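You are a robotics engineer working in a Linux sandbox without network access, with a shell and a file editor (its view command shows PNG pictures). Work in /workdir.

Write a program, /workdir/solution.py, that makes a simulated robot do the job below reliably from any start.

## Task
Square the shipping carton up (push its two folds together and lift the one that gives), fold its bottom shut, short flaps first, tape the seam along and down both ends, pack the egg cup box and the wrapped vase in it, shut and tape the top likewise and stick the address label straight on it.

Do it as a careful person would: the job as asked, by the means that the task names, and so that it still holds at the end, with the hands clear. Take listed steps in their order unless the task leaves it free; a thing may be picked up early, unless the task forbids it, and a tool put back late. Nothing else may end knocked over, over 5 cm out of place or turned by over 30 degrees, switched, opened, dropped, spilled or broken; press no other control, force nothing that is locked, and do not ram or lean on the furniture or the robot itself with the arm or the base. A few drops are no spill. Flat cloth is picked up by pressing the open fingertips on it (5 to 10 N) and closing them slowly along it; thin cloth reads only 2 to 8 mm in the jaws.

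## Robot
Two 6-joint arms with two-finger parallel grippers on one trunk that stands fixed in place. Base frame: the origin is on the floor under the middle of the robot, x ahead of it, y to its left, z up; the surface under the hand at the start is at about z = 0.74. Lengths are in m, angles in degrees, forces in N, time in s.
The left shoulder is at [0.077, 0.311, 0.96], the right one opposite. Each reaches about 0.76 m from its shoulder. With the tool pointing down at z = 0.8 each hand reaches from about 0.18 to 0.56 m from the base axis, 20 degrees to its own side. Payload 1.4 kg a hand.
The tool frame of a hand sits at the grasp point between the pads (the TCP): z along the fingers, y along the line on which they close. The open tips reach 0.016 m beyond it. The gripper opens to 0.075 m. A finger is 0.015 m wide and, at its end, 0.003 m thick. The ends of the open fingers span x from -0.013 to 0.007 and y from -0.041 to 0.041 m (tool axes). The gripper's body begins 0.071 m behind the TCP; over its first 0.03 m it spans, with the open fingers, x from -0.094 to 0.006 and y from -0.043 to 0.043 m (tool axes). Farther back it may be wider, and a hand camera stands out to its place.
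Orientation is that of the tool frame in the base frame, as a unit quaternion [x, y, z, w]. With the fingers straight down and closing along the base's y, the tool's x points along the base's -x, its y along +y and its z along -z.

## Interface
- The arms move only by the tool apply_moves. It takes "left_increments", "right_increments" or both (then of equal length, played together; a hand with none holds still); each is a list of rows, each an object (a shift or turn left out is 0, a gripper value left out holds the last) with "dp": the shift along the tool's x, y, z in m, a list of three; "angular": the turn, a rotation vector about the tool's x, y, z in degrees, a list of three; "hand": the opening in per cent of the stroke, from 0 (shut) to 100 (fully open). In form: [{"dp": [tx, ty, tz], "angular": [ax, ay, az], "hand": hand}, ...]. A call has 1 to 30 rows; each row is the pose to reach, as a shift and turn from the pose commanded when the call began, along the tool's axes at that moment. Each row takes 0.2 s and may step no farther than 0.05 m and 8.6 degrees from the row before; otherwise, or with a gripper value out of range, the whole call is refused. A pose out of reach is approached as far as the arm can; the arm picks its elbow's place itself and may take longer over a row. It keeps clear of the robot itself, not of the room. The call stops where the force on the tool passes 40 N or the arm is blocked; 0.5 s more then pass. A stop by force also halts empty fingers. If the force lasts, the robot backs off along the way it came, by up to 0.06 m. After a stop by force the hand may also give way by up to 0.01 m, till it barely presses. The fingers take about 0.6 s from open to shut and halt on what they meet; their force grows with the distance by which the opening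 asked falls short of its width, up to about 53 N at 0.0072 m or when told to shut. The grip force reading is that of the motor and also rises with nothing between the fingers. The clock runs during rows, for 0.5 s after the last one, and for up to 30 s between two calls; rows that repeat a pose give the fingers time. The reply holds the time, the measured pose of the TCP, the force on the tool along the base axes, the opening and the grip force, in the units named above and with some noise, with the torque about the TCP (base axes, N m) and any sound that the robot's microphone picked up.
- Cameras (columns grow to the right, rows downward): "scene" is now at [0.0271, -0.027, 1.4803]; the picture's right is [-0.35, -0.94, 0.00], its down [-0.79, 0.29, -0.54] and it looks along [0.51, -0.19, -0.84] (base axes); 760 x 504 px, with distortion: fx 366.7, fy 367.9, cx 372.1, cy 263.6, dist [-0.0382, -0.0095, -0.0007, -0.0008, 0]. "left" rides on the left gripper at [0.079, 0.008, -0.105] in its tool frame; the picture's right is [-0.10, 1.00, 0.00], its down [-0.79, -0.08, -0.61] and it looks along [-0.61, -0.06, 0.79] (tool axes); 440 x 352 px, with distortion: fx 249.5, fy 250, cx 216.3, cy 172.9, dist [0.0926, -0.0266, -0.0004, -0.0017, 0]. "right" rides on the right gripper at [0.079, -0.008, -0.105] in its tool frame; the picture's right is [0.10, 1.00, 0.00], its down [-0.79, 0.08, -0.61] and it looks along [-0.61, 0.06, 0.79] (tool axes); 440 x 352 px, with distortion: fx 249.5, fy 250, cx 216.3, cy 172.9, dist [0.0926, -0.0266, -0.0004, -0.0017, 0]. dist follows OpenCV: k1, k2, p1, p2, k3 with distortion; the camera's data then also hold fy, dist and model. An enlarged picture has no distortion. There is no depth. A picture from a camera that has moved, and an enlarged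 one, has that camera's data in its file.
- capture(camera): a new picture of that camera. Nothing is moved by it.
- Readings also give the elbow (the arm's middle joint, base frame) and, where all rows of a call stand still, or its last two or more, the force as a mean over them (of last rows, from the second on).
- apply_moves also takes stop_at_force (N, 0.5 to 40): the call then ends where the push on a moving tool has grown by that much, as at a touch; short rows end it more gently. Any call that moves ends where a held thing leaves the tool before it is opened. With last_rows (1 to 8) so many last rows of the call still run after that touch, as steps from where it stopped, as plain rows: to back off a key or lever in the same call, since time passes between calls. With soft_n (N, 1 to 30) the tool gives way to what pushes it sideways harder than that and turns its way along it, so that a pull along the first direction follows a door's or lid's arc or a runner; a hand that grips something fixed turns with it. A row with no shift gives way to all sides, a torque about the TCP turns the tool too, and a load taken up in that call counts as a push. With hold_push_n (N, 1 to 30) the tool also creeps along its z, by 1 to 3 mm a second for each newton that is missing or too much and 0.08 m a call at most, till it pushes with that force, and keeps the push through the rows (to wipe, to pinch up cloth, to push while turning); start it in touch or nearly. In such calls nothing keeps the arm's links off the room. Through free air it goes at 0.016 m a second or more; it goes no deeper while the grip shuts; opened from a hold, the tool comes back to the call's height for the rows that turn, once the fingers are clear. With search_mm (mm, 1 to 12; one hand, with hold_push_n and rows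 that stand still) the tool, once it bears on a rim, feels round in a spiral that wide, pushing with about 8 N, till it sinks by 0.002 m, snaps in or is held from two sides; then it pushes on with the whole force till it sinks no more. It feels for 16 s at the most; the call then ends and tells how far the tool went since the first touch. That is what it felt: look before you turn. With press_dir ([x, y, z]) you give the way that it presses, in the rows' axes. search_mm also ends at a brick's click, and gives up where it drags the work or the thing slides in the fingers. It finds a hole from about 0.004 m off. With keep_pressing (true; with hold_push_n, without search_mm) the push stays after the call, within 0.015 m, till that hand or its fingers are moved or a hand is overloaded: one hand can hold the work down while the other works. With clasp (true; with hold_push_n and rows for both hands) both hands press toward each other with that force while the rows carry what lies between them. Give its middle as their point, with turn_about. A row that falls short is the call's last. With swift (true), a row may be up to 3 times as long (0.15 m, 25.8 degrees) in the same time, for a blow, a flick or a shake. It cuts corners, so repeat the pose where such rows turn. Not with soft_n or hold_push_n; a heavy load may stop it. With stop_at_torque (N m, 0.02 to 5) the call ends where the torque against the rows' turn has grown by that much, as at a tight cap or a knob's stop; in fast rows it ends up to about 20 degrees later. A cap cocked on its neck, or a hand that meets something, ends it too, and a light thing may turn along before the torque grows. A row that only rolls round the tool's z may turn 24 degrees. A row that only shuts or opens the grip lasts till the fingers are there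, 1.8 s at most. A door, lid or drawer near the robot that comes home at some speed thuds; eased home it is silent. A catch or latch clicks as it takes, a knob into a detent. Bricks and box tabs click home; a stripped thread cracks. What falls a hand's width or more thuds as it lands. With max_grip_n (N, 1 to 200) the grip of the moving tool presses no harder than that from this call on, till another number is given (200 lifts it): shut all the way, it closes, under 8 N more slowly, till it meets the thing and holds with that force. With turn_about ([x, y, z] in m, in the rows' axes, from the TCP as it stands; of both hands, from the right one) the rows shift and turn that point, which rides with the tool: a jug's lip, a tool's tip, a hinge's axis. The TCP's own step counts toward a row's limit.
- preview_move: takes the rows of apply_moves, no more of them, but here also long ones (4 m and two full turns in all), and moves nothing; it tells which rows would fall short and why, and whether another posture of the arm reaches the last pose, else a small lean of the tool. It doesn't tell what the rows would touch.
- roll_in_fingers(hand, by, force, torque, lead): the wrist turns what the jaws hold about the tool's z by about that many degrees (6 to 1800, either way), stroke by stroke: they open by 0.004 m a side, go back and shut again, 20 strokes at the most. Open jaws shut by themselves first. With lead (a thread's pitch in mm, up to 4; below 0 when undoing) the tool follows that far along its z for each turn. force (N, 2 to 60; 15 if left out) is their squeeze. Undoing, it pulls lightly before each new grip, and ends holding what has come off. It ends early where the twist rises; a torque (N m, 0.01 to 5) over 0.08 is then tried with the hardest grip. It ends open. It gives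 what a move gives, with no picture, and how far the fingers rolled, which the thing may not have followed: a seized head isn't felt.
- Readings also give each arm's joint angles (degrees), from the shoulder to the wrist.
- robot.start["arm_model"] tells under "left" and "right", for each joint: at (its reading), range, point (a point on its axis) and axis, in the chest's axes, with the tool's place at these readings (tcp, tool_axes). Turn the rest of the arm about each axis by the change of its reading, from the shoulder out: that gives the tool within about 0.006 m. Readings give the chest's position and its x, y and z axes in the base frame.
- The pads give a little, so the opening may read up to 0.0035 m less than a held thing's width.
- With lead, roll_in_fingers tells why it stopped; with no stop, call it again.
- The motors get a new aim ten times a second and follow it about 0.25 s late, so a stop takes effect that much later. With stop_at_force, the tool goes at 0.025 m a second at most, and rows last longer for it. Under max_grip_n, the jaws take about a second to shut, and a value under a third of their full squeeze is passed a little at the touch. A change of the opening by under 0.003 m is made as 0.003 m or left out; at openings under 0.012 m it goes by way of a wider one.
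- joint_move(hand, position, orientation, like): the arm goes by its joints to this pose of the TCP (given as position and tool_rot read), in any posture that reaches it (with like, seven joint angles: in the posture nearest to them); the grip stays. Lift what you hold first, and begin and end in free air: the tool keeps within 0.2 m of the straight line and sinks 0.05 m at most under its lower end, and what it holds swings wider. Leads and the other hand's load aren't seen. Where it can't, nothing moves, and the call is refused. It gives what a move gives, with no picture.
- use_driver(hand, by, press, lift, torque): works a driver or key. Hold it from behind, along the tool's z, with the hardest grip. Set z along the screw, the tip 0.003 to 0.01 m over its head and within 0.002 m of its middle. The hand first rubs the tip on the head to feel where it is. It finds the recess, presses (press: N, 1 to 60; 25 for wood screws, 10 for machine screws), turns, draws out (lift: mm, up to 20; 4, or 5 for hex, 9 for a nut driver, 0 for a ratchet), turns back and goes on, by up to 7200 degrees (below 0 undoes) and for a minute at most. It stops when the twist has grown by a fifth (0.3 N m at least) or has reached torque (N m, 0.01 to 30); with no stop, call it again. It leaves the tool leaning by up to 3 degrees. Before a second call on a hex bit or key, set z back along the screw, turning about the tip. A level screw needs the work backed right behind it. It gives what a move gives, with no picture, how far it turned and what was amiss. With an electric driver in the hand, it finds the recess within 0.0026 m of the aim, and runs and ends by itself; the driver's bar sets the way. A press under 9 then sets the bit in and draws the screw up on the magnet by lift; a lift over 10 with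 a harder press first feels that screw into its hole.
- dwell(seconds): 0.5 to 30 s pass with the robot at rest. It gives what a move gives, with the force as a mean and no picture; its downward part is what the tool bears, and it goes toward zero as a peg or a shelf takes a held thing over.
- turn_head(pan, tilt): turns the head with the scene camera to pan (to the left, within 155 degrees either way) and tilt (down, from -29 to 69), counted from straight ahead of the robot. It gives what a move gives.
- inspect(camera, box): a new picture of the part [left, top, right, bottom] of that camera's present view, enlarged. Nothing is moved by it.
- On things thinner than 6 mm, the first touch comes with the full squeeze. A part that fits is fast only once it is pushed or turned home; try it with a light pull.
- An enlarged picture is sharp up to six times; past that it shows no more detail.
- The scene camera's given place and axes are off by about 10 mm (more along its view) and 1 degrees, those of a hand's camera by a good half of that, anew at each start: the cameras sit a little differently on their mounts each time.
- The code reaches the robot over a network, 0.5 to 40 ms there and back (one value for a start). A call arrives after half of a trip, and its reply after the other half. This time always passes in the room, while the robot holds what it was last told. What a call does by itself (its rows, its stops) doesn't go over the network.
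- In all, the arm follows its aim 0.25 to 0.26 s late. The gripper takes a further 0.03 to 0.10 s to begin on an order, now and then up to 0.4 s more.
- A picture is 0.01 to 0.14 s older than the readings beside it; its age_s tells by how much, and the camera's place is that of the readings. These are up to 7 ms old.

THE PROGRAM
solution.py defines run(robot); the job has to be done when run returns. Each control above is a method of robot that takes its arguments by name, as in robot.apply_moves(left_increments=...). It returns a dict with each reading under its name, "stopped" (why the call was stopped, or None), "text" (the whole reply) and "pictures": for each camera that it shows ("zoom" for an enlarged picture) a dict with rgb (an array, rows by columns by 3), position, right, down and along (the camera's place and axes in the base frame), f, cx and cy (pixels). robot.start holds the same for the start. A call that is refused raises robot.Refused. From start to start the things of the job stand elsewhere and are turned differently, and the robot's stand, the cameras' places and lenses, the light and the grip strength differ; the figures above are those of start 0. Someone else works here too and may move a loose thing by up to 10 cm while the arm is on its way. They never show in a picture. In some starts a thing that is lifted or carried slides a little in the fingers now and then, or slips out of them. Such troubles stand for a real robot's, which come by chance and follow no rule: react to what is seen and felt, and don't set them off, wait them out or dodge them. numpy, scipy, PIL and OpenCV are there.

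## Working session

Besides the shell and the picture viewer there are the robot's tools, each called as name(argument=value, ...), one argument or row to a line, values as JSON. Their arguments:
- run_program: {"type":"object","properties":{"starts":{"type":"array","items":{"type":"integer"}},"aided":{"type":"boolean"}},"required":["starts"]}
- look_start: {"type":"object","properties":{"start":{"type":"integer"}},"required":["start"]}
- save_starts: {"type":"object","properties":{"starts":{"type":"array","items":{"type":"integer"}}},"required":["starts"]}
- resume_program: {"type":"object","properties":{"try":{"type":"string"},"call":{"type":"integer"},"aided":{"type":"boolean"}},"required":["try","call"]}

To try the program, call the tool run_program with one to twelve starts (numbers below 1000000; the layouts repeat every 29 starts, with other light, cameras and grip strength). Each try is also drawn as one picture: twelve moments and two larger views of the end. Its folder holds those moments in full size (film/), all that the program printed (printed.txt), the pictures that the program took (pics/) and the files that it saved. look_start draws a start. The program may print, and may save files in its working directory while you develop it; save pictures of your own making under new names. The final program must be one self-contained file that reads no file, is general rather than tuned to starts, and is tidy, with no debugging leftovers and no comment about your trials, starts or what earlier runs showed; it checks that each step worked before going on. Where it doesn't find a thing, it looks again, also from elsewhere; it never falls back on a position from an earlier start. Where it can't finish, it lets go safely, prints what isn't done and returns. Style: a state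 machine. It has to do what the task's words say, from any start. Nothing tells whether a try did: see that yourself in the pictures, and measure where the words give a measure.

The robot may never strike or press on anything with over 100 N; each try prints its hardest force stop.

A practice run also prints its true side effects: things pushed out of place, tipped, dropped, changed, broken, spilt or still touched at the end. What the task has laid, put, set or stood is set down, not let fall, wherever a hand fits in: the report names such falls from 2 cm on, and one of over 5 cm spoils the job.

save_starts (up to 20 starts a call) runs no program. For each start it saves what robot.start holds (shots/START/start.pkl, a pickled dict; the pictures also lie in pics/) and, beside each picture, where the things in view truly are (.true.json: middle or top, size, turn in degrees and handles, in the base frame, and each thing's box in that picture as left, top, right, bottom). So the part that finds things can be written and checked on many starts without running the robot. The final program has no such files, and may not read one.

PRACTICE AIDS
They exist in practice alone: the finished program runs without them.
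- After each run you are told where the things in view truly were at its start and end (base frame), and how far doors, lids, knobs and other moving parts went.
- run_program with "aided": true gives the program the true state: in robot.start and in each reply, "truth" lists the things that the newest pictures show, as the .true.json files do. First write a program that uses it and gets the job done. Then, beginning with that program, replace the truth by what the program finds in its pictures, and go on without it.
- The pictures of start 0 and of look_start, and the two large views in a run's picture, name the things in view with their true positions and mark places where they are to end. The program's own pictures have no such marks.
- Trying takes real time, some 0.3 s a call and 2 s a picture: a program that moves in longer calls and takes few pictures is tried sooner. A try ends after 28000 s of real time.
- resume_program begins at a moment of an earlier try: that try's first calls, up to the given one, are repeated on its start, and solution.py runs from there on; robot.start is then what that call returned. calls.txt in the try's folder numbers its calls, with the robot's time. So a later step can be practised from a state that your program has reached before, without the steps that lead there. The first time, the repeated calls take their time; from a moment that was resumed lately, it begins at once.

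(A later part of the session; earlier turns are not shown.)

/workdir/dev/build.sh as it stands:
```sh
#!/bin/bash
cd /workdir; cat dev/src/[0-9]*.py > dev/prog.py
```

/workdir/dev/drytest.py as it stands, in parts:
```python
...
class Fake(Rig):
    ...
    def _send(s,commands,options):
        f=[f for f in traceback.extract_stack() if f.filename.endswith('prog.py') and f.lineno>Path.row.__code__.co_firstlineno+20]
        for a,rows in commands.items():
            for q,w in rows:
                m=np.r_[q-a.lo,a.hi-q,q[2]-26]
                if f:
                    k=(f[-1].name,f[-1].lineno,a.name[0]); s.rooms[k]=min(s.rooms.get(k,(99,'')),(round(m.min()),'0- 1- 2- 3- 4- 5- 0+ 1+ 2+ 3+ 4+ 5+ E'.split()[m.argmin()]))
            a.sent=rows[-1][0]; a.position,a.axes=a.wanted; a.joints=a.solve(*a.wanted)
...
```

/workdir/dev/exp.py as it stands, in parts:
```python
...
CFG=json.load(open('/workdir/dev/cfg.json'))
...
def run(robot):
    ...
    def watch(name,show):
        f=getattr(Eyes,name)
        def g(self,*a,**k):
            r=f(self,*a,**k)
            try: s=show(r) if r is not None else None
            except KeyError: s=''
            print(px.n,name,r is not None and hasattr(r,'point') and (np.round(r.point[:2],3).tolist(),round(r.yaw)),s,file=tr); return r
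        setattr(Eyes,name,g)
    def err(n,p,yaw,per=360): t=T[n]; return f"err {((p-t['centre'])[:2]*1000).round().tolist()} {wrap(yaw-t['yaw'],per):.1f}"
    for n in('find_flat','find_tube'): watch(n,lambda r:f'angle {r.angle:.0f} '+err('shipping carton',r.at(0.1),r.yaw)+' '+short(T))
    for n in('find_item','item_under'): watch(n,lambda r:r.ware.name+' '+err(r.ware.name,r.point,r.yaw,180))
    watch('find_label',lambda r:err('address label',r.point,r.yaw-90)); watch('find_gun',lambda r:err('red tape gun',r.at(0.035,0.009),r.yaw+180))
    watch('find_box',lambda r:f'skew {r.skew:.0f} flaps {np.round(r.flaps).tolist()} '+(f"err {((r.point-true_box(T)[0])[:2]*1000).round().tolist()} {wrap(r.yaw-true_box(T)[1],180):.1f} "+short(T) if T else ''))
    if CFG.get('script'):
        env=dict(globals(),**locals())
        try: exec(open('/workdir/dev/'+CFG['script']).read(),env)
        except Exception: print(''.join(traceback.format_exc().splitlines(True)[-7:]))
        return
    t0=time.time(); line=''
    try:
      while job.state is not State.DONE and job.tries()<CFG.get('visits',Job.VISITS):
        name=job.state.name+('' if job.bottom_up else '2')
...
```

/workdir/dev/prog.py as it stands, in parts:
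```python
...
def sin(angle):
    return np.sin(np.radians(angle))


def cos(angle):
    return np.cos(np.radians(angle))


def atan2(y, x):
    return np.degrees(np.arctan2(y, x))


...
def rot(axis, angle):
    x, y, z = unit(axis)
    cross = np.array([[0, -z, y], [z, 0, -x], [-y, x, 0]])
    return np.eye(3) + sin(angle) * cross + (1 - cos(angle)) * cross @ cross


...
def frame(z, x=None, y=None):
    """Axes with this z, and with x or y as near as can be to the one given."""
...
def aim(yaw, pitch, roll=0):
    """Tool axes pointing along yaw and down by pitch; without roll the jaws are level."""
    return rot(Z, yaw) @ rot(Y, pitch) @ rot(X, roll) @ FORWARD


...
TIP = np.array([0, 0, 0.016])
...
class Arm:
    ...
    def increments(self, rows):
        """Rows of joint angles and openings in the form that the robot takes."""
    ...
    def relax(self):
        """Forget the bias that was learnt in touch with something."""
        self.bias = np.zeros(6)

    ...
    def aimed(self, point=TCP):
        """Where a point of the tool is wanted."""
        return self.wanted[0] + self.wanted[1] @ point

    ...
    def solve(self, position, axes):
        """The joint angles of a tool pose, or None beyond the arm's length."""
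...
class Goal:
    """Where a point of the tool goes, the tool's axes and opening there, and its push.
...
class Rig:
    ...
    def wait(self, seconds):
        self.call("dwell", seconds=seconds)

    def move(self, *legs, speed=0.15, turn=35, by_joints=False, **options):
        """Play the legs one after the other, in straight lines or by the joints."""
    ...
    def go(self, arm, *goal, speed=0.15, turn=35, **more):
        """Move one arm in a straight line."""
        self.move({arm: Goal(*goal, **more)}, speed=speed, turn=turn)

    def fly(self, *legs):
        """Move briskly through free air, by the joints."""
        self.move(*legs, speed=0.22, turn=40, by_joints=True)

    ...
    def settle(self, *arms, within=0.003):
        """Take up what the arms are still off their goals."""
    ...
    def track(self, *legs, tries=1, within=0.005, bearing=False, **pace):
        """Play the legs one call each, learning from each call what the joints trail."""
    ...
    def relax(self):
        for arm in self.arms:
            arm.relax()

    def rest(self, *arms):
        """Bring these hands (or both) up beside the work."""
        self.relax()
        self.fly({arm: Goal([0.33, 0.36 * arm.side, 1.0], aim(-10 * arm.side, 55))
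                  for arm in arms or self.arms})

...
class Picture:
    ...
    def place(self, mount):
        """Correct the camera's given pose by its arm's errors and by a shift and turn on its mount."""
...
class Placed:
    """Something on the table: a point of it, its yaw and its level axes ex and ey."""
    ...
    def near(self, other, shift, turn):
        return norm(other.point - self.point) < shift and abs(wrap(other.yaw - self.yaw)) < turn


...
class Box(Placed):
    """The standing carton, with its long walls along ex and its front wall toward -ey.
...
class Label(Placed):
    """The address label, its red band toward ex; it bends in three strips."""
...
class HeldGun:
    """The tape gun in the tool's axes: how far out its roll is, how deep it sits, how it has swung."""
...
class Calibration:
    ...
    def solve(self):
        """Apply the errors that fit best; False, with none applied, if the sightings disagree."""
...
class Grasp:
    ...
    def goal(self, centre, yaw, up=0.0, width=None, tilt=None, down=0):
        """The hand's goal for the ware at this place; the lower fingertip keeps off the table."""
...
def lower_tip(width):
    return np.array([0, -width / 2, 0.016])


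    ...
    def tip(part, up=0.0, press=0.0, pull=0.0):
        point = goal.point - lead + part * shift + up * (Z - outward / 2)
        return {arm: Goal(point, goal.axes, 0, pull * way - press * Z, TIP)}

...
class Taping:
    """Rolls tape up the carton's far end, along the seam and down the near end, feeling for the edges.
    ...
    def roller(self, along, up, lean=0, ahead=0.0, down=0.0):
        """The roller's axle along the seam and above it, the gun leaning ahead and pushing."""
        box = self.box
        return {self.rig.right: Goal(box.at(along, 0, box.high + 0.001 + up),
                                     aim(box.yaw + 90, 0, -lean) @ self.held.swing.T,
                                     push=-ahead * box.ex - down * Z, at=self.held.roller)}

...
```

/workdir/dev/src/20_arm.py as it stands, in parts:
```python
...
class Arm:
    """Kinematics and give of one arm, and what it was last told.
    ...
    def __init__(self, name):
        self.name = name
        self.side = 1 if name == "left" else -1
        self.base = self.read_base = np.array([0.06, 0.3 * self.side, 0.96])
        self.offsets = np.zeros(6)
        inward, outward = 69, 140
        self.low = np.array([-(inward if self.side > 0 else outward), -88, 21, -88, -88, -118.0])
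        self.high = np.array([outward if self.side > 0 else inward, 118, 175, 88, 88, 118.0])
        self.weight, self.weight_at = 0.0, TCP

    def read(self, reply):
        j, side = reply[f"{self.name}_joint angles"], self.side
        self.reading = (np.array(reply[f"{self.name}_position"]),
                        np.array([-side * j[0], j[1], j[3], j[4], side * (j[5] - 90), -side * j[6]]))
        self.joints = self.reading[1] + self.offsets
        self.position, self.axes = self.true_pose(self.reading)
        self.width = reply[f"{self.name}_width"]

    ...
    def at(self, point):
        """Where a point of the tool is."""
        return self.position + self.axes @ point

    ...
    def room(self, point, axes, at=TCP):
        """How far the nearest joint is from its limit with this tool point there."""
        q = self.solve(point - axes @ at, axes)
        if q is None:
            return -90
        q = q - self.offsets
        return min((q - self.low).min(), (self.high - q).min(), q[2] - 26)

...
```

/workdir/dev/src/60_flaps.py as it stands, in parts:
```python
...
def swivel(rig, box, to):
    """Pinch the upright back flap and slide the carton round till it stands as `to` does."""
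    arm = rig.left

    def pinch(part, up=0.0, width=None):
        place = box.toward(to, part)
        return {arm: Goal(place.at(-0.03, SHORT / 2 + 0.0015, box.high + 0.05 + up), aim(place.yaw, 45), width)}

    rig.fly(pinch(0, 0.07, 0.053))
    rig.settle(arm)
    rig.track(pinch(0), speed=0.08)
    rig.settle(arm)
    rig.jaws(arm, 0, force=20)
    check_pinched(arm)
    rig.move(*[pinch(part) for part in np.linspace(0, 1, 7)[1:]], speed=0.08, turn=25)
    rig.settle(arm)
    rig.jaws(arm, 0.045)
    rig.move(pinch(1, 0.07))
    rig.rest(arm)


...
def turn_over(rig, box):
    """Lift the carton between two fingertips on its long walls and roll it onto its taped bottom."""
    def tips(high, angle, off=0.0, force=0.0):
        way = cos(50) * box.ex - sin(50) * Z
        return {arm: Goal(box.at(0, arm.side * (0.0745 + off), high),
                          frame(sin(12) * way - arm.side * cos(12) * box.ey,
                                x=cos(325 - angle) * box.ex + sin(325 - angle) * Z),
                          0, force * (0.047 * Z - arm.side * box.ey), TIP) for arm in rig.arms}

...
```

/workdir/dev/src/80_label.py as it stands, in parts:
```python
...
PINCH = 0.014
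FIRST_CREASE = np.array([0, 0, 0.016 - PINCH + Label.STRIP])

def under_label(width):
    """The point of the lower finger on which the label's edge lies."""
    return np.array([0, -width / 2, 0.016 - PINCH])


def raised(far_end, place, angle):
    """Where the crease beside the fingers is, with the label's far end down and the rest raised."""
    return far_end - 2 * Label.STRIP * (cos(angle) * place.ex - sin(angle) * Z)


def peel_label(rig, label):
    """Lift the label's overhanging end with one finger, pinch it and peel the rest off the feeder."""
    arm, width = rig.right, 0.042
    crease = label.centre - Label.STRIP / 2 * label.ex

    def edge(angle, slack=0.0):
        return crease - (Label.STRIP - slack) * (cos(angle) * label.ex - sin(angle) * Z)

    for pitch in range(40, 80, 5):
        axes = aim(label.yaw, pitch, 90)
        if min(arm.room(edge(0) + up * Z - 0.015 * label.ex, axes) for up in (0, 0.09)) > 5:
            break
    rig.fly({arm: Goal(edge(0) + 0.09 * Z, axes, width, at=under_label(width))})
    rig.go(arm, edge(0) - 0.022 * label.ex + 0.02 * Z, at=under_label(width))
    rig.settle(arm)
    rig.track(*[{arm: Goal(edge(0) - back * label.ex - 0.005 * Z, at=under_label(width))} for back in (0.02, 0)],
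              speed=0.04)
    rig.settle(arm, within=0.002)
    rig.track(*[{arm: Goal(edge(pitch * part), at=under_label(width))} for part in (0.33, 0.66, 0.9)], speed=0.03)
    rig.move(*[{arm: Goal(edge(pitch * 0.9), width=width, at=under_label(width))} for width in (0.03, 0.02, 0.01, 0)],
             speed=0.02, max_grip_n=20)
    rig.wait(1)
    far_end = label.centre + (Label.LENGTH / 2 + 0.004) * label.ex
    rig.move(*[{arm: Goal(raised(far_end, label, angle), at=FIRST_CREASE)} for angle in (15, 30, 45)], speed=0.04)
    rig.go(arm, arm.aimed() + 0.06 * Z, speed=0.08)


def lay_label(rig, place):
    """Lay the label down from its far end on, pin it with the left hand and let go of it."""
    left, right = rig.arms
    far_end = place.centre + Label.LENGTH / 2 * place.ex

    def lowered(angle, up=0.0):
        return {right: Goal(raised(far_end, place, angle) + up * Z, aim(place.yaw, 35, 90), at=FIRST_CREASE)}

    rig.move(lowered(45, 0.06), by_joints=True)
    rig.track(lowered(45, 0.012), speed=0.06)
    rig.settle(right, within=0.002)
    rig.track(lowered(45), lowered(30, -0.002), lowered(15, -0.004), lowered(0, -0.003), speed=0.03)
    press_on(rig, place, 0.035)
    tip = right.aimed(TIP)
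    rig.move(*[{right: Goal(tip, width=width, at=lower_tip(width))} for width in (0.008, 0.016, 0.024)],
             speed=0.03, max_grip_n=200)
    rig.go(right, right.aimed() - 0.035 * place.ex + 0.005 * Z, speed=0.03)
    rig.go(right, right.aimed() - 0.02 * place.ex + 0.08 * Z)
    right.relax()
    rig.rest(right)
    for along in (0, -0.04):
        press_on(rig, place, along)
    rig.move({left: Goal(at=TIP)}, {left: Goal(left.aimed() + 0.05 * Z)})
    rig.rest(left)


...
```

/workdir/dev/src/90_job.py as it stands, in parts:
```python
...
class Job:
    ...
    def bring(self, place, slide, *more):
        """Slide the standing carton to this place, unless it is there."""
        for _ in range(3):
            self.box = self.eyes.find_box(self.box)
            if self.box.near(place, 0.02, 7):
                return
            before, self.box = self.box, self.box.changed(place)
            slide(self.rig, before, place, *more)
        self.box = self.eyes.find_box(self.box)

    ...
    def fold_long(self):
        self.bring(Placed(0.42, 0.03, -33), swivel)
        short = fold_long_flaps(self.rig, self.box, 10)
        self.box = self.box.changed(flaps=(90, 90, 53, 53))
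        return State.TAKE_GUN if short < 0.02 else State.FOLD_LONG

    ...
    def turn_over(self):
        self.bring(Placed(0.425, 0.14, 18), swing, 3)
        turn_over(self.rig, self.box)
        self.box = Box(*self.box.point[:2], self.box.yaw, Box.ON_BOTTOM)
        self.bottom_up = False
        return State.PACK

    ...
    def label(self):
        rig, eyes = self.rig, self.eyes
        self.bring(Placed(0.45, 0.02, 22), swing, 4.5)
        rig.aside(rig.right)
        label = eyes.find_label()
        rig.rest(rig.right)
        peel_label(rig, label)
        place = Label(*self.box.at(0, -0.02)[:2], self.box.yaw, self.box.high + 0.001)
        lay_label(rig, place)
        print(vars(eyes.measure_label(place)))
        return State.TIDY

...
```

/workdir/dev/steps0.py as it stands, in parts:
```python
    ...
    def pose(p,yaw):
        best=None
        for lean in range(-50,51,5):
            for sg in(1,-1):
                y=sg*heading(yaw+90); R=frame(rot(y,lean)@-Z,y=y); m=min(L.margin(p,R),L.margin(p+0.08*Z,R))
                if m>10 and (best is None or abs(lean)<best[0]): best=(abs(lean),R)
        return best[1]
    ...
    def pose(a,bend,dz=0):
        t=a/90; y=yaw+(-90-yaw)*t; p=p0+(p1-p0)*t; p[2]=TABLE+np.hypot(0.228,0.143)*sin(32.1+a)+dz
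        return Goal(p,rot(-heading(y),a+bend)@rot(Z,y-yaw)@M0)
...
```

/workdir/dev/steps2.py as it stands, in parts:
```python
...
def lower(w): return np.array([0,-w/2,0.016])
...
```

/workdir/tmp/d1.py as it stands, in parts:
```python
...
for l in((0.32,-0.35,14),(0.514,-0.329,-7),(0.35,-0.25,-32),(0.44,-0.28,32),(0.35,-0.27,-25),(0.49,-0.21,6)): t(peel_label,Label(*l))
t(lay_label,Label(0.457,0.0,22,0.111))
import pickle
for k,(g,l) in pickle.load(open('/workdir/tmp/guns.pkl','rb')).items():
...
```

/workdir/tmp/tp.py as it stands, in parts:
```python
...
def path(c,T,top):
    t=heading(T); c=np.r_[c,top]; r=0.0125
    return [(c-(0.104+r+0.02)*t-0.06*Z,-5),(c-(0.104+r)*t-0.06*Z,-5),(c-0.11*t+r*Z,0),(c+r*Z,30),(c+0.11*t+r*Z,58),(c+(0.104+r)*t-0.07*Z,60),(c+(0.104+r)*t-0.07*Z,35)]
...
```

```bash
cd /workdir; sed -n '/^def taper/,/^def /p' dev/steps0.py dev/lib.py; sed -n '40,57p;75,82p' dev/steps1.py; sed -n 2,25p dev/steps3.py
```

```text
def taper(b):
    "goal maker: roller centre at (s along ex, z over the top), lean, push (toward travel, down)"
    c,ex,ey,top,yaw=b.mem['box']; rl,u=b.mem['roller'],b.mem['u']; G=frame(np.cross(-u,Y),y=Y)
    def at(s,z,alpha=0,ft=0,fd=0,side=0):
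        p=c+s*ex+side*ey; p[2]=top+0.001+z
        return Goal(p,gun_pose(yaw+90,alpha)@G.T,push=-ft*ex-fd*Z,at=rl)
    def where():
        d=b.R.at(rl)-c; return np.round([d@ex,d[2]+TABLE-top,d@ey],3),np.round(rotvec(b.R.R@b.R.wR.T))
    return at,where
import numpy as np, json, pickle, os, time
from scipy.spatial.transform import Rotation as Rot
np.set_printoptions(precision=4,suppress=True,linewidth=170)
X,Y,Z=np.eye(3)
TABLE=0.74
def unit(v):
def hold(b,s,M,grip,side=0,f=14):
    L=b.L; c,ex,ey,top,yaw=b.mem['box']; p=c+s*ex+side*ey; p[2]=top+0.003
    b.move({L:Goal(p+0.075*Z,M,grip,at=TIP)},speed=0.15); b.settle(L)
    b.go(L,p+0.04*Z,at=TIP); b.settle(L); b.go(L,p+0.015*Z,at=TIP,speed=0.05); b.go(L,p,at=TIP,push=-f*Z,speed=0.04)
def unhold(b):
    L=b.L; b.go(L,at=TIP); b.go(L,L.wp+0.04*Z); L.bias*=0
def tape_start(b,rep):
    L,R=b.L,b.R; c,ex,ey,top,yaw=b.mem['box']; at,where=taper(b); W=0.1155
    b.move({R:at(0.15,0.04)},swing=True,speed=0.15); b.settle(R); b.track({R:at(0.14,-0.055)},speed=0.08); b.settle(R); rep('before')
    b.move({R:at(W,-0.055)},{R:at(W,-0.055,0,5)},speed=0.03); rep('wall')
    b.track({R:at(W,-0.03,0,5)},{R:at(W,-0.008,0,5)},speed=0.03,bearing=True); rep('up')
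    b.move({R:at(W,0.002,0,4.5)},{R:at(0.112,0.01,0,3)},{R:at(0.1,0.0125,0,1,0.5)},{R:at(0.09,0.0125,0,0,3)},{R:at(0.085,0.0125,0,0,7)},speed=0.03); rep('over')
    b.track(*[{R:at(s,0.0125,0,0,7)} for s in(0.06,0.035,0.015)],speed=0.04,bearing=True); rep('half')
def tape_end(b,rep):
    L,R=b.L,b.R; c,ex,ey,top,yaw=b.mem['box']; at,where=taper(b); W=0.1155
    unhold(b); b.go(L,c+0.2*ey+0.04*ex+(top-TABLE+0.06)*Z,aim(-65,40),0,at=TIP)
    b.track(*[{R:at(s,0.0125,a,0,7)} for s,a in((-0.01,12),(-0.035,25),(-0.06,38),(-0.085,50))],speed=0.04,turn=20,bearing=True); rep('roll')
    hold(b,0.055,aim(-65,40),0,0.01); rep('held')
def cut(b,rep):
    L,R=b.L,b.R; at,where=taper(b); s,z,_=b.mem['end']; keep=R.bias.copy()
    for a in(46,39,32,25):
        b.track({R:at(s,z,a,-5)},speed=0.03,turn=15,bearing=True)
        if 'snap' in b.last.get('text',''): break
    print('cut at',a); R.bias=keep
    b.move({R:at(s,z,a)},{R:at(s-0.04,z+0.01,a)},speed=0.04); unhold(b); b.go(L,L.wp+0.15*Y+0.04*Z); park(b,L)
    b.move({R:at(s-0.04,0.06,20)},speed=0.1)
def tape_start(b,rep,depth=0.05):
    L,R=b.L,b.R; c,ex,ey,top,yaw=b.mem['box']; at,where=taper(b); W=0.1155
    b.move({R:at(0.155,0.04)},swing=True,speed=0.15); b.settle(R); b.track({R:at(0.145,-depth)},speed=0.08); b.settle(R)
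    b.move({R:at(W,-depth)},{R:at(W,-depth,0,4)},speed=0.03); wall=where()[0][0]
    b.track({R:at(wall,-depth,0,4.5)},bearing=True); rep('wall'); wall=where()[0][0]
    for z in np.r_[np.linspace(-depth,-0.012,4)[1:],np.arange(-0.007,0.04,0.005)]:
        b.track({R:at(wall,z,0,4.5)},speed=0.03,bearing=True); rep('up')
        if where()[0][0]<wall-0.008: break
    else: raise RuntimeError('no edge')
    s,z,_=where()[0]; s=min(s,wall-0.028); z=max(z,0.0125)
    b.move({R:at(s,z)},{R:at(s-0.003,z,0,0,3)},{R:at(s-0.008,z,0,0,7)},speed=0.03); rep('over')
    b.track(*[{R:at(k,z,0,0,7)} for k in np.linspace(s-0.008,0.015,4)[1:]],speed=0.04,bearing=True); rep('half')
def tape_down(b,rep,al=55,depth=0.068):
    L,R=b.L,b.R; c,ex,ey,top,yaw=b.mem['box']; at,where=taper(b)
    s,z0,_=where()[0]; z=z0
    b.move({R:at(s,z0,al,0,4)})
    while z>z0-0.009 and s>-0.16:
        s-=0.006; b.track({R:at(s,z0,al,0,4)},speed=0.03,bearing=True); z=where()[0][1]
    s=where()[0][0]; rep('drop')
    b.move({R:at(s-0.003,z0-0.02,al,0,2)},{R:at(s-0.003,z0-0.03,al,-1,1)},speed=0.03); rep('below')
    b.move({R:at(s-0.003,z0-0.033,al,-4.5)},speed=0.03); rep('turned'); s,z,_=where()[0]
    if z>z0-0.02: print('climbed'); return
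    for k in np.linspace(z,z0-0.0125-depth,5)[1:]: b.track({R:at(s,k,al+3,-5)},speed=0.03,bearing=True); rep('down')
    b.mem['end']=where()[0]
```

```bash
cd /workdir; grep -n -A4 "^def gun_pose" dev/*.py | head; python3 - <<'E'
import sys; sys.path.insert(0,'/workdir/dev')
from drytest import *
r=Fake(); T=Taping(r,Box(0.42,0.03,-33,0.179),HeldGun())
for a in ((0.145,-0.048,0),(0.015,0.0125,0),(-0.083,0.0125,50),(-0.118,-0.07,58),(-0.118,-0.07,38),(-0.118,-0.07,18),(-0.158,-0.06,18),(-0.158,-0.06,38),(-0.158,0.06,20)):
    g=T.roller(*a)[r.right]; p=g.point-g.axes@g.at; print(a,np.round(p,3),np.round(r.right.solve(p,g.axes)))
E
```

```text
dev/steps0.py:31:def gun_pose(az,alpha):
dev/steps0.py-32-    "tool axes with the gun plane upright, tool pointing along az, handle leaning toward travel"
dev/steps0.py-33-    return aim(az,0,-alpha)
dev/steps0.py-34-def tube(b):
dev/steps0.py-35-    "fold A, ex, ey, opening angle of a tube lying on its front wall"
(0.145, -0.048, 0) [ 0.573 -0.069  1.073] [ 12.  22. 101. -34.  45.   0.]
(0.015, 0.0125, 0) [0.464 0.002 1.134] [ 27.   2. 112. -24.  30.   0.]
(-0.083, 0.0125, 50) [0.241 0.146 1.09 ] [ 79.   2. 127. -39. -22. -50.]
(-0.118, -0.07, 58) [0.195 0.176 0.988] [ 88.  22. 131. -64. -31. -58.]
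(-0.118, -0.07, 38) [0.242 0.146 1.031] [ 78.   8. 134. -52. -21. -38.]
(-0.118, -0.07, 18) [0.298 0.109 1.053] [ 64.  -0. 135. -45.  -7. -18.]
(-0.158, -0.06, 18) [0.265 0.131 1.063] [ 71.  -0. 132. -42. -14. -18.]
(-0.158, -0.06, 38) [0.208 0.168 1.041] [ 84.  10. 129. -49. -27. -38.]
(-0.158, 0.06, 20) [0.259 0.135 1.182] [ 72.  -6. 110. -14. -15. -20.]
```

```bash
cd /workdir; ls runs/074_start0 | head -30; tail -5 runs/074_start0/calls.txt | cut -c1-300; tail -c 1500 runs/074_start0/printed.txt; grep -n "low\b\|LOW\|lim" dev/lib.py | head; grep -l "body" runs/*/printed.txt | head
```

```text
calls.txt
film
film.png
gun.state
pics
printed.txt
s476_gun.png
s496_nudged.png
s508_tight.png
s510_tight.png
s514_gun.png
s533_half.png
s547_held.png
s558_down.png
s581_home.png
s582_taped.png
solution.py
taped2.state
578 881.5 s apply_moves
579 883.2 s apply_moves
580 886.1 s apply_moves
581 886.1 s inspect
582 886.2 s inspect
-0.431  0.781] d [ 0 -1  2] [0 0 0] F [-3.8  1.8  0.1] w 0.075
[506] r [ 0.634 -0.431  0.766] d [ 1  4 -3] [0 1 1] F [2.2 0.  0.9] w 0.042
[507] r [ 0.635 -0.431  0.766] d [ 1  4 -2] [0 0 1] F [ 3.7 -0.8  2.7] w 0.0388
(array([ 0.1983,  0.0383, -0.0349]), array([-0.9909,  0.    ,  0.1346]))
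[509] r [ 0.606 -0.439  0.826] d [ -4   3 -13] [1 1 1] F [ 2.3 -0.8 -5.2] w 0.0218
(array([0.1979, 0.0278, 0.008 ]), array([-0.9997,  0.    , -0.0254]))
[511] r [ 0.566 -0.462  0.909] d [-2 -4 -9] [0 1 0] F [ 2.6 -1.4 -4.6] w 0.0218
[ 0.1835  0.0373 -0.0008] [-1.     0.    -0.003]
CHECKPOINT gun call 519
  ~ heard: snap, rip
half [ 0.016  0.012 -0.001] [-0.  0. -0.] true [0.013 0.015 0.007] [ 0.8  1.4 -6.4] [0.416  0.0375] -32
held [-0.085  0.001 -0.008] [-2.  1. -1.] true [-0.081  0.008 -0.01 ] [ 0.9  2.6 -4.3] [0.416  0.0375] -32
  ~ heard: rip, snap, rip
down [-0.119 -0.068  0.001] [-0. -1. -0.] true [-0.117 -0.061 -0.001] [ 5.9 -1.3 -1.2] [0.416  0.0375] -32
  ~ heard: snap
cut at 39
[571] r [ 0.598 -0.448  0.833] d [2 0 2] [ 0  0 -1] F [-1.5 -0.8 -3.2] w 0.0218
[573] r [ 0.596 -0.447  0.822] d [ 0  0 -9] [ 0  1 -1] F [ 0.5 -1.3  0.7] w 0.022
[574] r [ 0.618 -0.441  0.801] d [-1 -2  3] [ 1 -1 -1] F [-3.6 -1.8  2.9] w 0.0237
[575] r [ 0.639 -0.434  0.782] d [ 5  1 14] [ 2 -1 -1] F [-5.   0.1  5.7] w 0.0265
{'centre': [0.604, -0.38, 0.769], 'yaw': 115.0, 'tilt': 0, 'foot_top_z': [0.74, 0.798], 'handles': [[0.659, -0.458, 0.769]], 'size': [0.307, 0.125, 0.058]}
CHECKPOINT taped2 call 582
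20:    "tool z at azimuth az, pitched down; roll 0: jaws level, camera below/behind"
149:                    if (qc<lo).any() or (qc>h.hi-1).any(): s.warn=getattr(s,'warn',0)+1; s.warn%12==1 and print('!! limit',h.name,np.round(qc))
runs/079_start0/printed.txt
```

```bash
cd /workdir; grep -B2 -A2 "body" runs/079_start0/printed.txt | cut -c1-300 | head -20; grep -n "lo=\|\.lo\b\|\.hi" dev/lib.py | head -5; grep -n -A6 "def preview" dev/lib.py; cat > dev/x_body.py <<'E'
for arm in rig.arms[::-1]:
  for q1,q2,q3 in((-30,130,20),(-10,130,-30),(2,127,-39),(22,131,-64),(20,90,0),(45,100,-30),(-10,90,30)):
    out=''
    for q0 in (66,72,80,88,96):
        q=np.array([-arm.side*q0,q1,q2,q3,arm.side*25,0.]); 
        q_mid=q.copy(); q_mid[0]=-arm.side*40
        r=px.preview_move(**{arm.name+'_increments':arm.increments([(a,None) for a in (q_mid,(q+q_mid)/2,q)])})
        t=r['text']; out+=' B' if 'body' in t else ' x' if 'short' in t.lower() and 'no row' not in t.lower() else ' .'
    print(arm.name,q1,q2,q3,out)
print(t[-400:])
E
echo '{"snap":{},"script":"x_body.py"}' > dev/cfg.json
```

```text
L -60 15 [-81.  68.  80. -42.  20.  84.] left hand would fall short: row 1 (row 1: the arm would meet the robot's body; short by 0.121 m and 6.0 degrees; no clear posture reaches the last pose from here)
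L -75 15 [-76.  65.  88. -48.   1.  90.] left hand would fall short: row 1 (row 1: the arm would meet the robot's body; short by 0.091 m and 7.0 degrees; no clear posture reaches the last pose from here; it does with the tool turned by [-2.0
L -90 15 [-71.  64.  89. -48. -19.  95.] left hand would fall short: row 1 (row 1: the arm would meet the robot's body; short by 0.012 m and 1.0 degrees; no clear posture reaches the last pose from here; it does with the tool turned by [15.0
L -75 35 [-76.  60.  76. -10.   1.  89.] left hand would fall short: row 1 (row 1: the arm would meet the robot's body; short by 0.071 m and 5.0 degrees; no clear posture reaches the last pose from here; it does with the tool turned by [-2.0
R 14 40 [-57.4276  -0.1605 165.8517  -6.4768  46.5646  27.5971] every row is in reach
R 14 50 [-50.3389  -6.2291 161.7677   4.4918  35.4077  32.0943] every row is in reach
26:    lo=np.array([-140,-88,2,-88,-88,-118.]); hi=np.array([140,118,175,88,88,118.])
30:        s.base=np.array([0.06,0.3*s.sg,0.96]); s.lo=s.lo.copy(); s.hi=s.hi.copy()
31:        if s.sg>0: s.lo[0]=-69
32:        else: s.hi[0]=69
59:        lo=s.lo.copy(); lo[2]=25
```

resume_program(
  try="097_start15",
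  call=123,
  aided=true,
)

```text
start 15: the program ran to its end; ended at 152 s after 70 calls; force stops 0; side effects: none; picture: runs/101_start15/film.png
truly, at the start (base frame, m): shipping carton middle [0.42, -0.001, 0.742], turned -103.0 degrees; egg cup box middle [0.478, 0.163, 0.763], turned -175.0 degrees; shipping carton inside top [0.374, 0.01, 0.813], turned -103.0 degrees; wrapped vase middle [0.602, 0.184, 0.762], turned 80.0 degrees; address label middle [0.362, -0.315, 0.815], turned -98.0 degrees; shipping carton back bottom flap middle [0.302, -0.117, 0.751], turned to 0.0 degrees (shut 90.0, open 0.0); shipping carton back wall middle [0.388, -0.137, 0.751], turned to 178.0 degrees (shut 90.0, open 0.0); shipping carton front bottom flap middle [0.334, 0.02, 0.742], turned to 0.0 degrees (shut 90.0, open 0.0); shipping carton left bottom flap middle [0.344, 0.048, 0.748], turned to 0.0 degrees (shut 90.0, open 0.0); shipping carton back top flap middle [0.475, -0.157, 0.751], turned to 0.0 degrees (shut 90.0, open 0.0); shipping carton left wall middle [0.427, 0.029, 0.748], turned to 2.0 degrees (shut 90.0, open 0.0); label feeder middle [0.388, -0.319, 0.777], turned -98.0 degrees; shipping carton front top flap middle [0.507, -0.021, 0.742], turned to 0.0 degrees (shut 90.0, open 0.0); shipping carton left top flap middle [0.51, 0.01, 0.748], turned to 0.0 degrees (shut 90.0, open 0.0); red tape gun middle [0.562, -0.418, 0.769], turned 102.0 degrees
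truly, at the end (base frame, m): shipping carton middle [0.412, 0.161, 0.742], turned -91.0 degrees; egg cup box middle [0.31, 0.575, 0.763], turned -139.0 degrees; shipping carton inside top [0.364, 0.162, 0.813], turned -91.0 degrees; wrapped vase middle [0.419, 0.488, 0.762], turned 41.0 degrees; address label middle [0.362, -0.315, 0.815], turned -98.0 degrees; label feeder middle [0.388, -0.319, 0.777], turned -98.0 degrees; shipping carton left bottom flap middle [0.327, 0.224, 0.802], turned to 0.0 degrees (shut 90.0, open 0.0); shipping carton left wall middle [0.412, 0.223, 0.802], turned to 55.0 degrees (shut 90.0, open 0.0); shipping carton left top flap middle [0.497, 0.222, 0.802], turned to 0.0 degrees (shut 90.0, open 0.0); shipping carton back bottom flap middle [0.322, 0.082, 0.86], turned to 0.0 degrees (shut 90.0, open 0.0); shipping carton back wall middle [0.411, 0.081, 0.86], turned to 125.0 degrees (shut 90.0, open 0.0); shipping carton front bottom flap middle [0.323, 0.162, 0.742], turned to 0.3 degrees (shut 90.0, open 0.0); red tape gun middle [0.562, -0.418, 0.769], turned 102.0 degrees; shipping carton back top flap middle [0.5, 0.08, 0.86], turned to 0.0 degrees (shut 90.0, open 0.0); shipping carton front top flap middle [0.5, 0.16, 0.742], turned to 0.1 degrees (shut 90.0, open 0.0); shipping carton right bottom flap middle [0.325, 0.021, 0.8], turned to 0.0 degrees (shut 90.0, open 0.0)
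truly, parts that move: shipping carton back bottom flap turns from 90 (shut) to 0 (open) degrees: 0 at the start, 0 to 0 on the way, 0 at the end; shipping carton back wall turns from 90 (shut) to 0 (open) degrees: 178 at the start, 60 to 178 on the way, 125 at the end; shipping carton front bottom flap turns from 90 (shut) to 0 (open) degrees: 0 at the start, 0 to 0.3 on the way, 0.3 at the end; shipping carton left bottom flap turns from 90 (shut) to 0 (open) degrees: 0 at the start, 0 to 0 on the way, 0 at the end; shipping carton back top flap turns from 90 (shut) to 0 (open) degrees: 0 at the start, 0 to 0 on the way, 0 at the end; shipping carton left wall turns from 90 (shut) to 0 (open) degrees: 2 at the start, 2 to 120 on the way, 55 at the end; shipping carton front top flap turns from 90 (shut) to 0 (open) degrees: 0 at the start, 0 to 0.1 on the way, 0.1 at the end; shipping carton left top flap turns from 90 (shut) to 0 (open) degrees: 0 at the start, 0 to 0 on the way, 0 at the end
resumed 097_start15/ck123_SQUARE_151.4.state
right -30 130 20  . . . . .
right -10 130 -30  . . . . .
right 2 127 -39  . . . . .
right 22 131 -64  . . . . .
right 20 90 0  . . . . x
right 45 100 -30  . . B B B
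right -10 90 30  . . . . .
left -30 130 20  . . . . .
left -10 130 -30  . . . . .
left 2 127 -39  . . . . .
left 22 131 -64  . . . . .
left 20 90 0  . . . . x
left 45 100 -30  . . B B B
left -10 90 30  . . . . .
every row is in reach
```

```bash
cd /workdir; python3 - <<'E'
p='dev/src/20_arm.py'; s=open(p).read()
s=s.replace("inward, outward = 69, 140","inward, outward = 100, 140")
s=s.replace('''        """How far the nearest joint is from its limit with this tool point there."""''','''        """How far the joints are from their limits and the trunk with this tool point there."""''')
s=s.replace("(self.high - q).min(), q[2] - 26)","(self.high - q).min(), q[2] - 26,\n                   max(69 + self.side * q[0], 35 - q[1]))")
open(p,'w').write(s)
p='dev/drytest.py'; s=open(p).read()
s=s.replace("q[2]-26]","q[2]-26,max(69+a.side*q[0],35-q[1])]").replace("5+ E'","5+ E B'"); open(p,'w').write(s)
p='dev/src/60_flaps.py'; s=open(p).read()
s=s.replace("aim(place.yaw, 45), width)}","aim(place.yaw, 42), width)}").replace("pinch(0, 0.07, 0.053)","pinch(0, 0.052, 0.053)").replace("pinch(1, 0.07)","pinch(1, 0.055)")
open(p,'w').write(s)
p='tmp/d1.py'; s=open(p).read()
s=s[:s.index("import pickle")]; open(p,'w').write(s)
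E
dev/build.sh; python3 tmp/d1.py | grep -v "\[\]"; cat > tmp/d3.py <<'E'
import sys; sys.path.insert(0,'/workdir/dev')
from drytest import *
for x,y,yaw in((0.425,0.14,18),(0.425,0.12,18),(0.425,0.14,12),(0.425,0.14,24),(0.44,0.12,14),(0.41,0.15,14),(0.425,0.1,10)):
    r=Fake()
    for a in r.arms: a.low=a.low-30; a.high=a.high+30
    turn_over(r,Box(x,y,yaw,0.179)); print(x,y,yaw,[(k[1],k[2],*v) for k,v in r.rooms.items() if v[0]<12])
a=Arm('right')
for l in((0.35,-0.25,-32),(0.35,-0.27,-25),(0.44,-0.28,32),(0.32,-0.35,14),(0.51,-0.33,-7)):
    L=Label(*l)
    for roll in(90,-90): print(l,roll,[round(min(a.room(L.at(-0.07,0,0.075+up),aim(L.yaw,p,roll)) for up in(0,0.09))) for p in range(25,80,10)])
E
python3 tmp/d3.py
```

```text
pop_open   [(('pop_open', 1365, 'l'), (3, '3+'))]
0.179
0.11
tape   [(('roll', 1707, 'r'), (-2, 'B')), (('cut', 1782, 'r'), (4, 'B'))]
tape   [(('roll', 1707, 'r'), (0, 'B')), (('cut', 1782, 'r'), (5, 'B'))]
turn_over   [(('turn_over', 1562, 'l'), (1, '5+')), (('turn_over', 1563, 'l'), (1, '5+')), (('turn_over', 1569, 'l'), (6, '4-'))]
peel_label   [(('peel_label', 1817, 'r'), (1, '5+')), (('peel_label', 1818, 'r'), (1, '5+')), (('peel_label', 1820, 'r'), (1, '5+')), (('peel_label', 1823, 'r'), (5, '5+')), (('peel_label', 1824, 'r'), (4, '5+')), (('peel_label', 1828, 'r'), (6, '5+'))]
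peel_label   [(('peel_label', 1817, 'r'), (1, '5+')), (('peel_label', 1818, 'r'), (1, '5+')), (('peel_label', 1820, 'r'), (1, '5+')), (('peel_label', 1823, 'r'), (5, '5+')), (('peel_label', 1824, 'r'), (3, '5+')), (('peel_label', 1828, 'r'), (5, '5+'))]
0.425 0.14 18 [(1562, 'l', -24, '5+'), (1562, 'r', 10, '4+'), (1563, 'l', -10, '5+'), (1565, 'l', 10, '4-'), (1566, 'l', 8, '4-'), (1568, 'l', 8, '4-'), (1568, 'r', 11, '4+'), (1569, 'l', 6, '4-'), (1569, 'r', 9, '4+'), (1570, 'l', 10, '4-')]
0.425 0.12 18 [(1562, 'l', 1, '5+'), (1562, 'r', 8, '5-'), (1563, 'l', 10, '4-'), (1563, 'r', 11, '4+'), (1565, 'r', 11, '4+'), (1566, 'r', 10, '4+'), (1568, 'l', 10, '4-'), (1568, 'r', 10, '4+'), (1569, 'l', 7, '4-'), (1569, 'r', 8, '4+'), (1570, 'l', 11, '4-')]
0.425 0.14 12 [(1562, 'l', -29, '5+'), (1563, 'l', -29, '5+'), (1565, 'l', -6, '5+'), (1566, 'l', 3, '5+'), (1568, 'l', 6, '4-'), (1569, 'l', 7, '4-')]
0.425 0.14 24 [(1562, 'l', 9, '4-'), (1562, 'r', -12, '5-'), (1563, 'l', 9, '2+'), (1563, 'r', -5, '5-'), (1565, 'l', 2, '3-'), (1565, 'r', 7, '4+'), (1566, 'l', 8, '3-'), (1566, 'r', 7, '4+'), (1568, 'l', 11, '4-'), (1568, 'r', 8, '4+'), (1569, 'l', 8, '4-'), (1569, 'r', 7, '4+'), (1570, 'r', 10, '4+')]
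0.44 0.12 14 [(1562, 'l', -17, '5+'), (1562, 'r', 11, '4+'), (1563, 'l', -5, '5+'), (1565, 'l', 10, '4-'), (1566, 'l', 8, '4-'), (1568, 'l', 8, '4-'), (1569, 'l', 7, '4-'), (1569, 'r', 10, '4+'), (1570, 'l', 10, '4-')]
0.41 0.15 14 [(1562, 'l', -29, '5-'), (1563, 'l', -29, '5+'), (1565, 'l', -10, '5+'), (1566, 'l', -1, '5+'), (1568, 'l', 6, '4-'), (1569, 'l', 8, '4-')]
0.425 0.1 10 [(1562, 'l', -25, '5+'), (1563, 'l', -13, '5+'), (1565, 'l', 9, '4-'), (1566, 'l', 7, '4-'), (1568, 'l', 7, '4-'), (1569, 'l', 6, '4-'), (1570, 'l', 10, '4-')]
(0.35, -0.25, -32) 90 [-61, -53, -46, -39, -32, -26]
(0.35, -0.25, -32) -90 [11, 14, 20, 24, 29, 35]
(0.35, -0.27, -25) 90 [-29, -26, -22, -18, -13, -9]
(0.35, -0.27, -25) -90 [13, 17, 19, 23, 27, 33]
(0.44, -0.28, 32) 90 [23, 27, 31, 37, 44, 41]
(0.44, -0.28, 32) -90 [0, -4, -6, -6, -5, -4]
(0.32, -0.35, 14) 90 [7, 8, 10, 14, 19, 24]
(0.32, -0.35, 14) -90 [-42, -21, -14, -8, -3, 1]
(0.51, -0.33, -7) 90 [5, 18, 25, 31, 31, 31]
(0.51, -0.33, -7) -90 [9, 21, 27, 36, 39, 39]
```

```bash
cd /workdir; cat > tmp/d3.py <<'E'
import sys; sys.path.insert(0,'/workdir/dev')
from drytest import *
def room(arm,box,lean,pitch,roll):
    way = cos(pitch) * box.ex - sin(pitch) * Z
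    return min(arm.room(box.at(0, arm.side * (0.0745 + off), high),frame(sin(lean) * way - arm.side * cos(lean) * box.ey, x=cos(roll - angle) * box.ex + sin(roll - angle) * Z),TIP)
      for high,angle,off in((0.126,0,0.025),(0.106,0,0),(0.155,30,0),(0.125,180,0),(0.075,180,0),(0.075,180,0.03)))
arms=Arm('left'),Arm('right')
for x in(0.40,0.425,0.45,0.48):
  for y,yaw0 in((0.14,19),(0.1,13),(0.05,6),(0.0,0)):
    out=[]
    for d in(-6,-3,0,3,6):
        box=Box(x,y,yaw0+d,0.179)
        b=[max((round(room(a,box,12,p,325)),p) for p in range(10,91,10)) for a in arms]
        out.append(f'{b[0][0]}@{b[0][1]},{b[1][0]}@{b[1][1]}')
    print(x,y,yaw0,out)
E
python3 tmp/d3.py; sed -n '/^def flip/,/^def /p' dev/steps2.py
```

```text
0.4 0.14 19 ['-1@20,16@50', '4@30,14@40', '6@40,11@70', '9@60,9@50', '7@70,7@40']
0.4 0.1 13 ['4@30,16@60', '6@40,15@40', '8@50,12@60', '10@60,10@60', '11@80,8@50']
0.4 0.05 6 ['6@40,17@60', '8@50,15@50', '9@60,12@60', '11@70,10@60', '12@80,8@50']
0.4 0.0 0 ['8@50,15@60', '9@60,13@60', '11@70,11@70', '13@60,9@60', '15@60,8@50']
0.425 0.14 19 ['3@30,15@50', '6@40,13@50', '8@50,11@30', '9@60,9@50', '11@70,7@40']
0.425 0.1 13 ['4@30,16@60', '7@40,14@50', '9@60,12@40', '10@70,10@60', '12@60,7@50']
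0.425 0.05 6 ['6@40,16@60', '8@50,15@40', '10@60,12@50', '11@70,10@60', '13@70,8@50']
0.425 0.0 0 ['7@50,15@60', '9@60,13@60', '11@70,11@70', '13@60,9@60', '15@60,7@50']
0.45 0.14 19 ['4@30,15@40', '7@40,12@60', '9@60,10@60', '10@70,8@50', '12@70,6@40']
0.45 0.1 13 ['5@40,16@50', '8@50,13@60', '9@60,11@60', '11@70,9@50', '13@60,7@40']
0.45 0.05 6 ['6@40,16@60', '8@50,14@50', '10@60,12@40', '12@60,10@60', '14@60,8@50']
0.45 0.0 0 ['7@40,16@50', '9@60,13@60', '11@70,11@70', '13@60,9@60', '16@50,7@40']
0.48 0.14 19 ['6@40,14@40', '8@50,11@60', '10@60,9@50', '12@50,7@40', '13@70,4@20']
0.48 0.1 13 ['6@40,15@50', '8@50,13@40', '10@60,10@60', '12@60,9@50', '14@60,7@40']
0.48 0.05 6 ['6@40,16@50', '8@50,14@40', '10@60,11@70', '12@60,9@50', '15@50,7@40']
0.48 0.0 0 ['7@40,16@50', '9@50,13@60', '11@60,11@60', '13@60,9@50', '16@50,7@40']
def flip(b,f=9.5,g=12,h0=0.106):
    L,R=b.L,b.R; c,ex,ey,top,yaw=pose(b); h1=0.181-h0
    def on(z,a,gap=0,f=0):
        out=clasp(c+z*Z,yaw,50,g,gap,f,b)
        for k,G in out.items(): G.R=frame(G.R[:,2],x=cos(325-a)*ex+sin(325-a)*Z)
        return out
    def rep(t):
        b.snap(t,c+0.1*Z,0.55); print(t,*[((k.at(TIP)-k.aimed(TIP))*1000).round() for k in(L,R)],L.force,R.force,(np.array(b.truth['shipping carton inside']['top'])-(L.at(TIP)+R.at(TIP))/2).round(3),round(np.linalg.norm(L.at(TIP)-R.at(TIP)),4))
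    L.bias*=0; R.bias*=0
    b.move(on(h0+0.02,0,0.025),swing=True,turn=40); b.move(on(h0,0,0.015)); b.settle(L,R); b.move(on(h0,0),on(h0,0,0,f),speed=0.04); rep('clasp')
    b.move(on(0.13,0,0,f),on(0.155,30,0,f),speed=0.06,turn=25); rep('30')
    b.move(on(0.155,90,0,f),speed=0.06,turn=25); rep('90')
    b.move(on(0.15,150,0,f),speed=0.06,turn=25); rep('150')
    b.move(on(0.125,180,0,f),on(h1+0.015,180,0,f),speed=0.06,turn=25); rep('180')
    b.move(on(h1-0.002,180,0,f),on(h1,180),on(h1,180,0.02),speed=0.04); L.bias*=0; R.bias*=0
    b.move(on(h1+0.03,175,0.04),on(0.2,120,0.05)); park(b,L,R); rep('up'); b.mem['expect']=(*c[:2],yaw,0.85)
def pack(b,name,side,lean=11,lam=0):
```

```bash
cd /workdir; python3 - <<'E'
p='dev/src/60_flaps.py'; s=open(p).read()
a=s.index("    def tips(high, angle, off=0.0, force=0.0):")
s=s[:a]+'''    def tip(arm, pitch, high, angle, off=0.0, force=0.0, lean=12):
        way = cos(pitch) * box.ex - sin(pitch) * Z
        return Goal(box.at(0, arm.side * (0.0745 + off), high),
                    frame(sin(lean) * way - arm.side * cos(lean) * box.ey,
                          x=cos(325 - angle) * box.ex + sin(325 - angle) * Z),
                    0, force * (0.047 * Z - arm.side * box.ey), TIP)

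    def room(arm, pitch):
        goals = tip(arm, pitch, before, 0, 0.02), tip(arm, pitch, 0.155, 30), tip(arm, pitch, after, 180, 0.02)
        return min(arm.room(goal.point, goal.axes, TIP) for goal in goals) - abs(pitch - 50) / 20

    def tips(*pose, **more):
        return {arm: tip(arm, pitch, *pose, **more) for arm, pitch in pitches.items()}

    before, after, force = 0.106, 0.075, 9.5
    pitches = {arm: max(range(20, 81, 5), key=lambda pitch: room(arm, pitch)) for arm in rig.arms}
    rig.fly(tips(0.2, 0, 0.05, lean=30))
    rig.move(tips(before + 0.02, 0, 0.025, lean=20), tips(before, 0, 0.015))
    rig.settle(*rig.arms)
    rig.move(tips(before, 0), tips(before, 0, 0, force), speed=0.04)
    rig.move(*[tips(high, angle, 0, force) for high, angle in (
        (0.13, 0), (0.155, 30), (0.155, 90), (0.15, 150), (0.125, 180), (after + 0.015, 180))], speed=0.06, turn=25)
    rig.move(tips(after - 0.002, 180, 0, force), tips(after, 180), tips(after, 180, 0.02), speed=0.04)
    rig.relax()
    rig.move(tips(after + 0.03, 175, 0.04, lean=18), tips(0.2, 120, 0.05, lean=30))
    rig.rest()

'''
open(p,'w').write(s)

p='dev/src/80_label.py'; s=open(p).read()
s=s.replace('''def under_label(width):
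    """The point of the lower finger on which the label's edge lies."""
    return np.array([0, -width / 2, 0.016 - PINCH])
''','''def under_label(width, roll, deep=PINCH):
    """The point of the lower finger on which the label's edge lies."""
    return np.array([0, -width / 2 * np.sign(roll), 0.016 - deep])
''')
a=s.index("def peel_label"); b=s.index("def lay_label")
s=s[:a]+'''def peel_label(rig, label):
    """Lift the label's overhanging end with one finger, pinch it and peel the rest off the feeder.

    Tells which way the hand is rolled.
    """
    arm = rig.right
    crease = label.centre - Label.STRIP / 2 * label.ex

    def edge(angle, back=0.0, up=0.0, width=0.042):
        point = crease - Label.STRIP * (cos(angle) * label.ex - sin(angle) * Z) - back * label.ex + up * Z
        return {arm: Goal(point, aim(label.yaw, pitch, roll), width, at=under_label(width, roll))}

    def room(pitch, roll):
        return min(arm.room(label.centre - 0.07 * label.ex + up * Z, aim(label.yaw, pitch, roll)) for up in (0, 0.09))

    pitch, roll = max(itertools.product((40, 45, 50, 55), (90, -90)),
                      key=lambda pose: min(room(*pose), 12) - abs(pose[0] - 43) / 5 - pose[1] / 900)
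    rig.fly(edge(0, 0, 0.09))
    rig.move(edge(0, 0.022, 0.02))
    rig.settle(arm)
    rig.track(edge(0, 0.02, -0.005), edge(0, 0, -0.005), speed=0.04)
    rig.settle(arm, within=0.002)
    rig.track(*[edge(pitch * part) for part in (0.33, 0.66, 0.9)], speed=0.03)
    rig.move(*[edge(pitch * 0.9, width=width) for width in (0.03, 0.02, 0.01, 0)], speed=0.02, max_grip_n=20)
    rig.wait(1)
    far_end = label.centre + (Label.LENGTH / 2 + 0.004) * label.ex
    rig.move(*[{arm: Goal(raised(far_end, label, angle), at=FIRST_CREASE)} for angle in (15, 30, 45)], speed=0.04)
    rig.go(arm, arm.aimed() + 0.06 * Z, speed=0.08)
    return roll


'''+s[b:]
s=s.replace("def lay_label(rig, place):","def lay_label(rig, place, roll):").replace("aim(place.yaw, 35, 90)","aim(place.yaw, 35, roll)").replace("at=lower_tip(width))} for width in (0.008","at=under_label(width, roll, 0))} for width in (0.008")
open(p,'w').write(s)
p='dev/src/90_job.py'; s=open(p).read()
s=s.replace("        peel_label(rig, label)","        roll = peel_label(rig, label)").replace("lay_label(rig, place)","lay_label(rig, place, roll)")
s=s.replace("Placed(0.425, 0.14, 18), swing, 3","Placed(0.43, 0.14, 20), swing, 3").replace("Placed(0.42, 0.03, -33)","Placed(0.435, 0.015, -32)")
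s=s.replace("if self.box.near(place, 0.02, 7)","if self.box.near(place, 0.018, 5)")
open(p,'w').write(s)
p='tmp/d1.py'; s=open(p).read()
s=s.replace("0.42,0.03,-33","0.435,0.015,-32").replace("0.425,0.14,18","0.43,0.14,20").replace("t(lay_label,Label(0.457,0.0,22,0.111))","for r in(90,-90): t(lay_label,Label(0.457,0.0,22,0.111),r)")
open(p,'w').write(s)
p='dev/exp.py'; s=open(p).read()
s=s.replace("    if CFG.get('script'):","""    def true_held():
        t=T['red tape gun']; a=rig.right; h,c=(a.axes.T@(np.array(p)-a.position) for p in(t['handles'][0],t['centre'])); d=c-h
        sw=atan2(-d[2],d[0]); l=rot(Y,sw).T@h; return f"true out {l[0]+0.129:.3f} deep {h[2]+(l[0])*sin(sw):.3f} swing {sw:.0f}"
    watch('gun_in_hand',lambda r:str(np.round(r.values,3))+true_held())
    watch('measure_label',lambda r:err('address label',r.point,r.yaw-90))
    if CFG.get('script'):""")
open(p,'w').write(s)
E
dev/build.sh; python3 tmp/d1.py | grep -v "\[\]"; echo '{"snap":{},"visits":4,"film":1}' > dev/cfg.json
```

```text
pop_open   [(('pop_open', 1365, 'l'), (3, '3+'))]
0.179
0.11
tape   [(('roll', 1715, 'r'), (0, 'B')), (('cut', 1790, 'r'), (7, 'B'))]
tape   [(('roll', 1715, 'r'), (2, 'B'))]
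```

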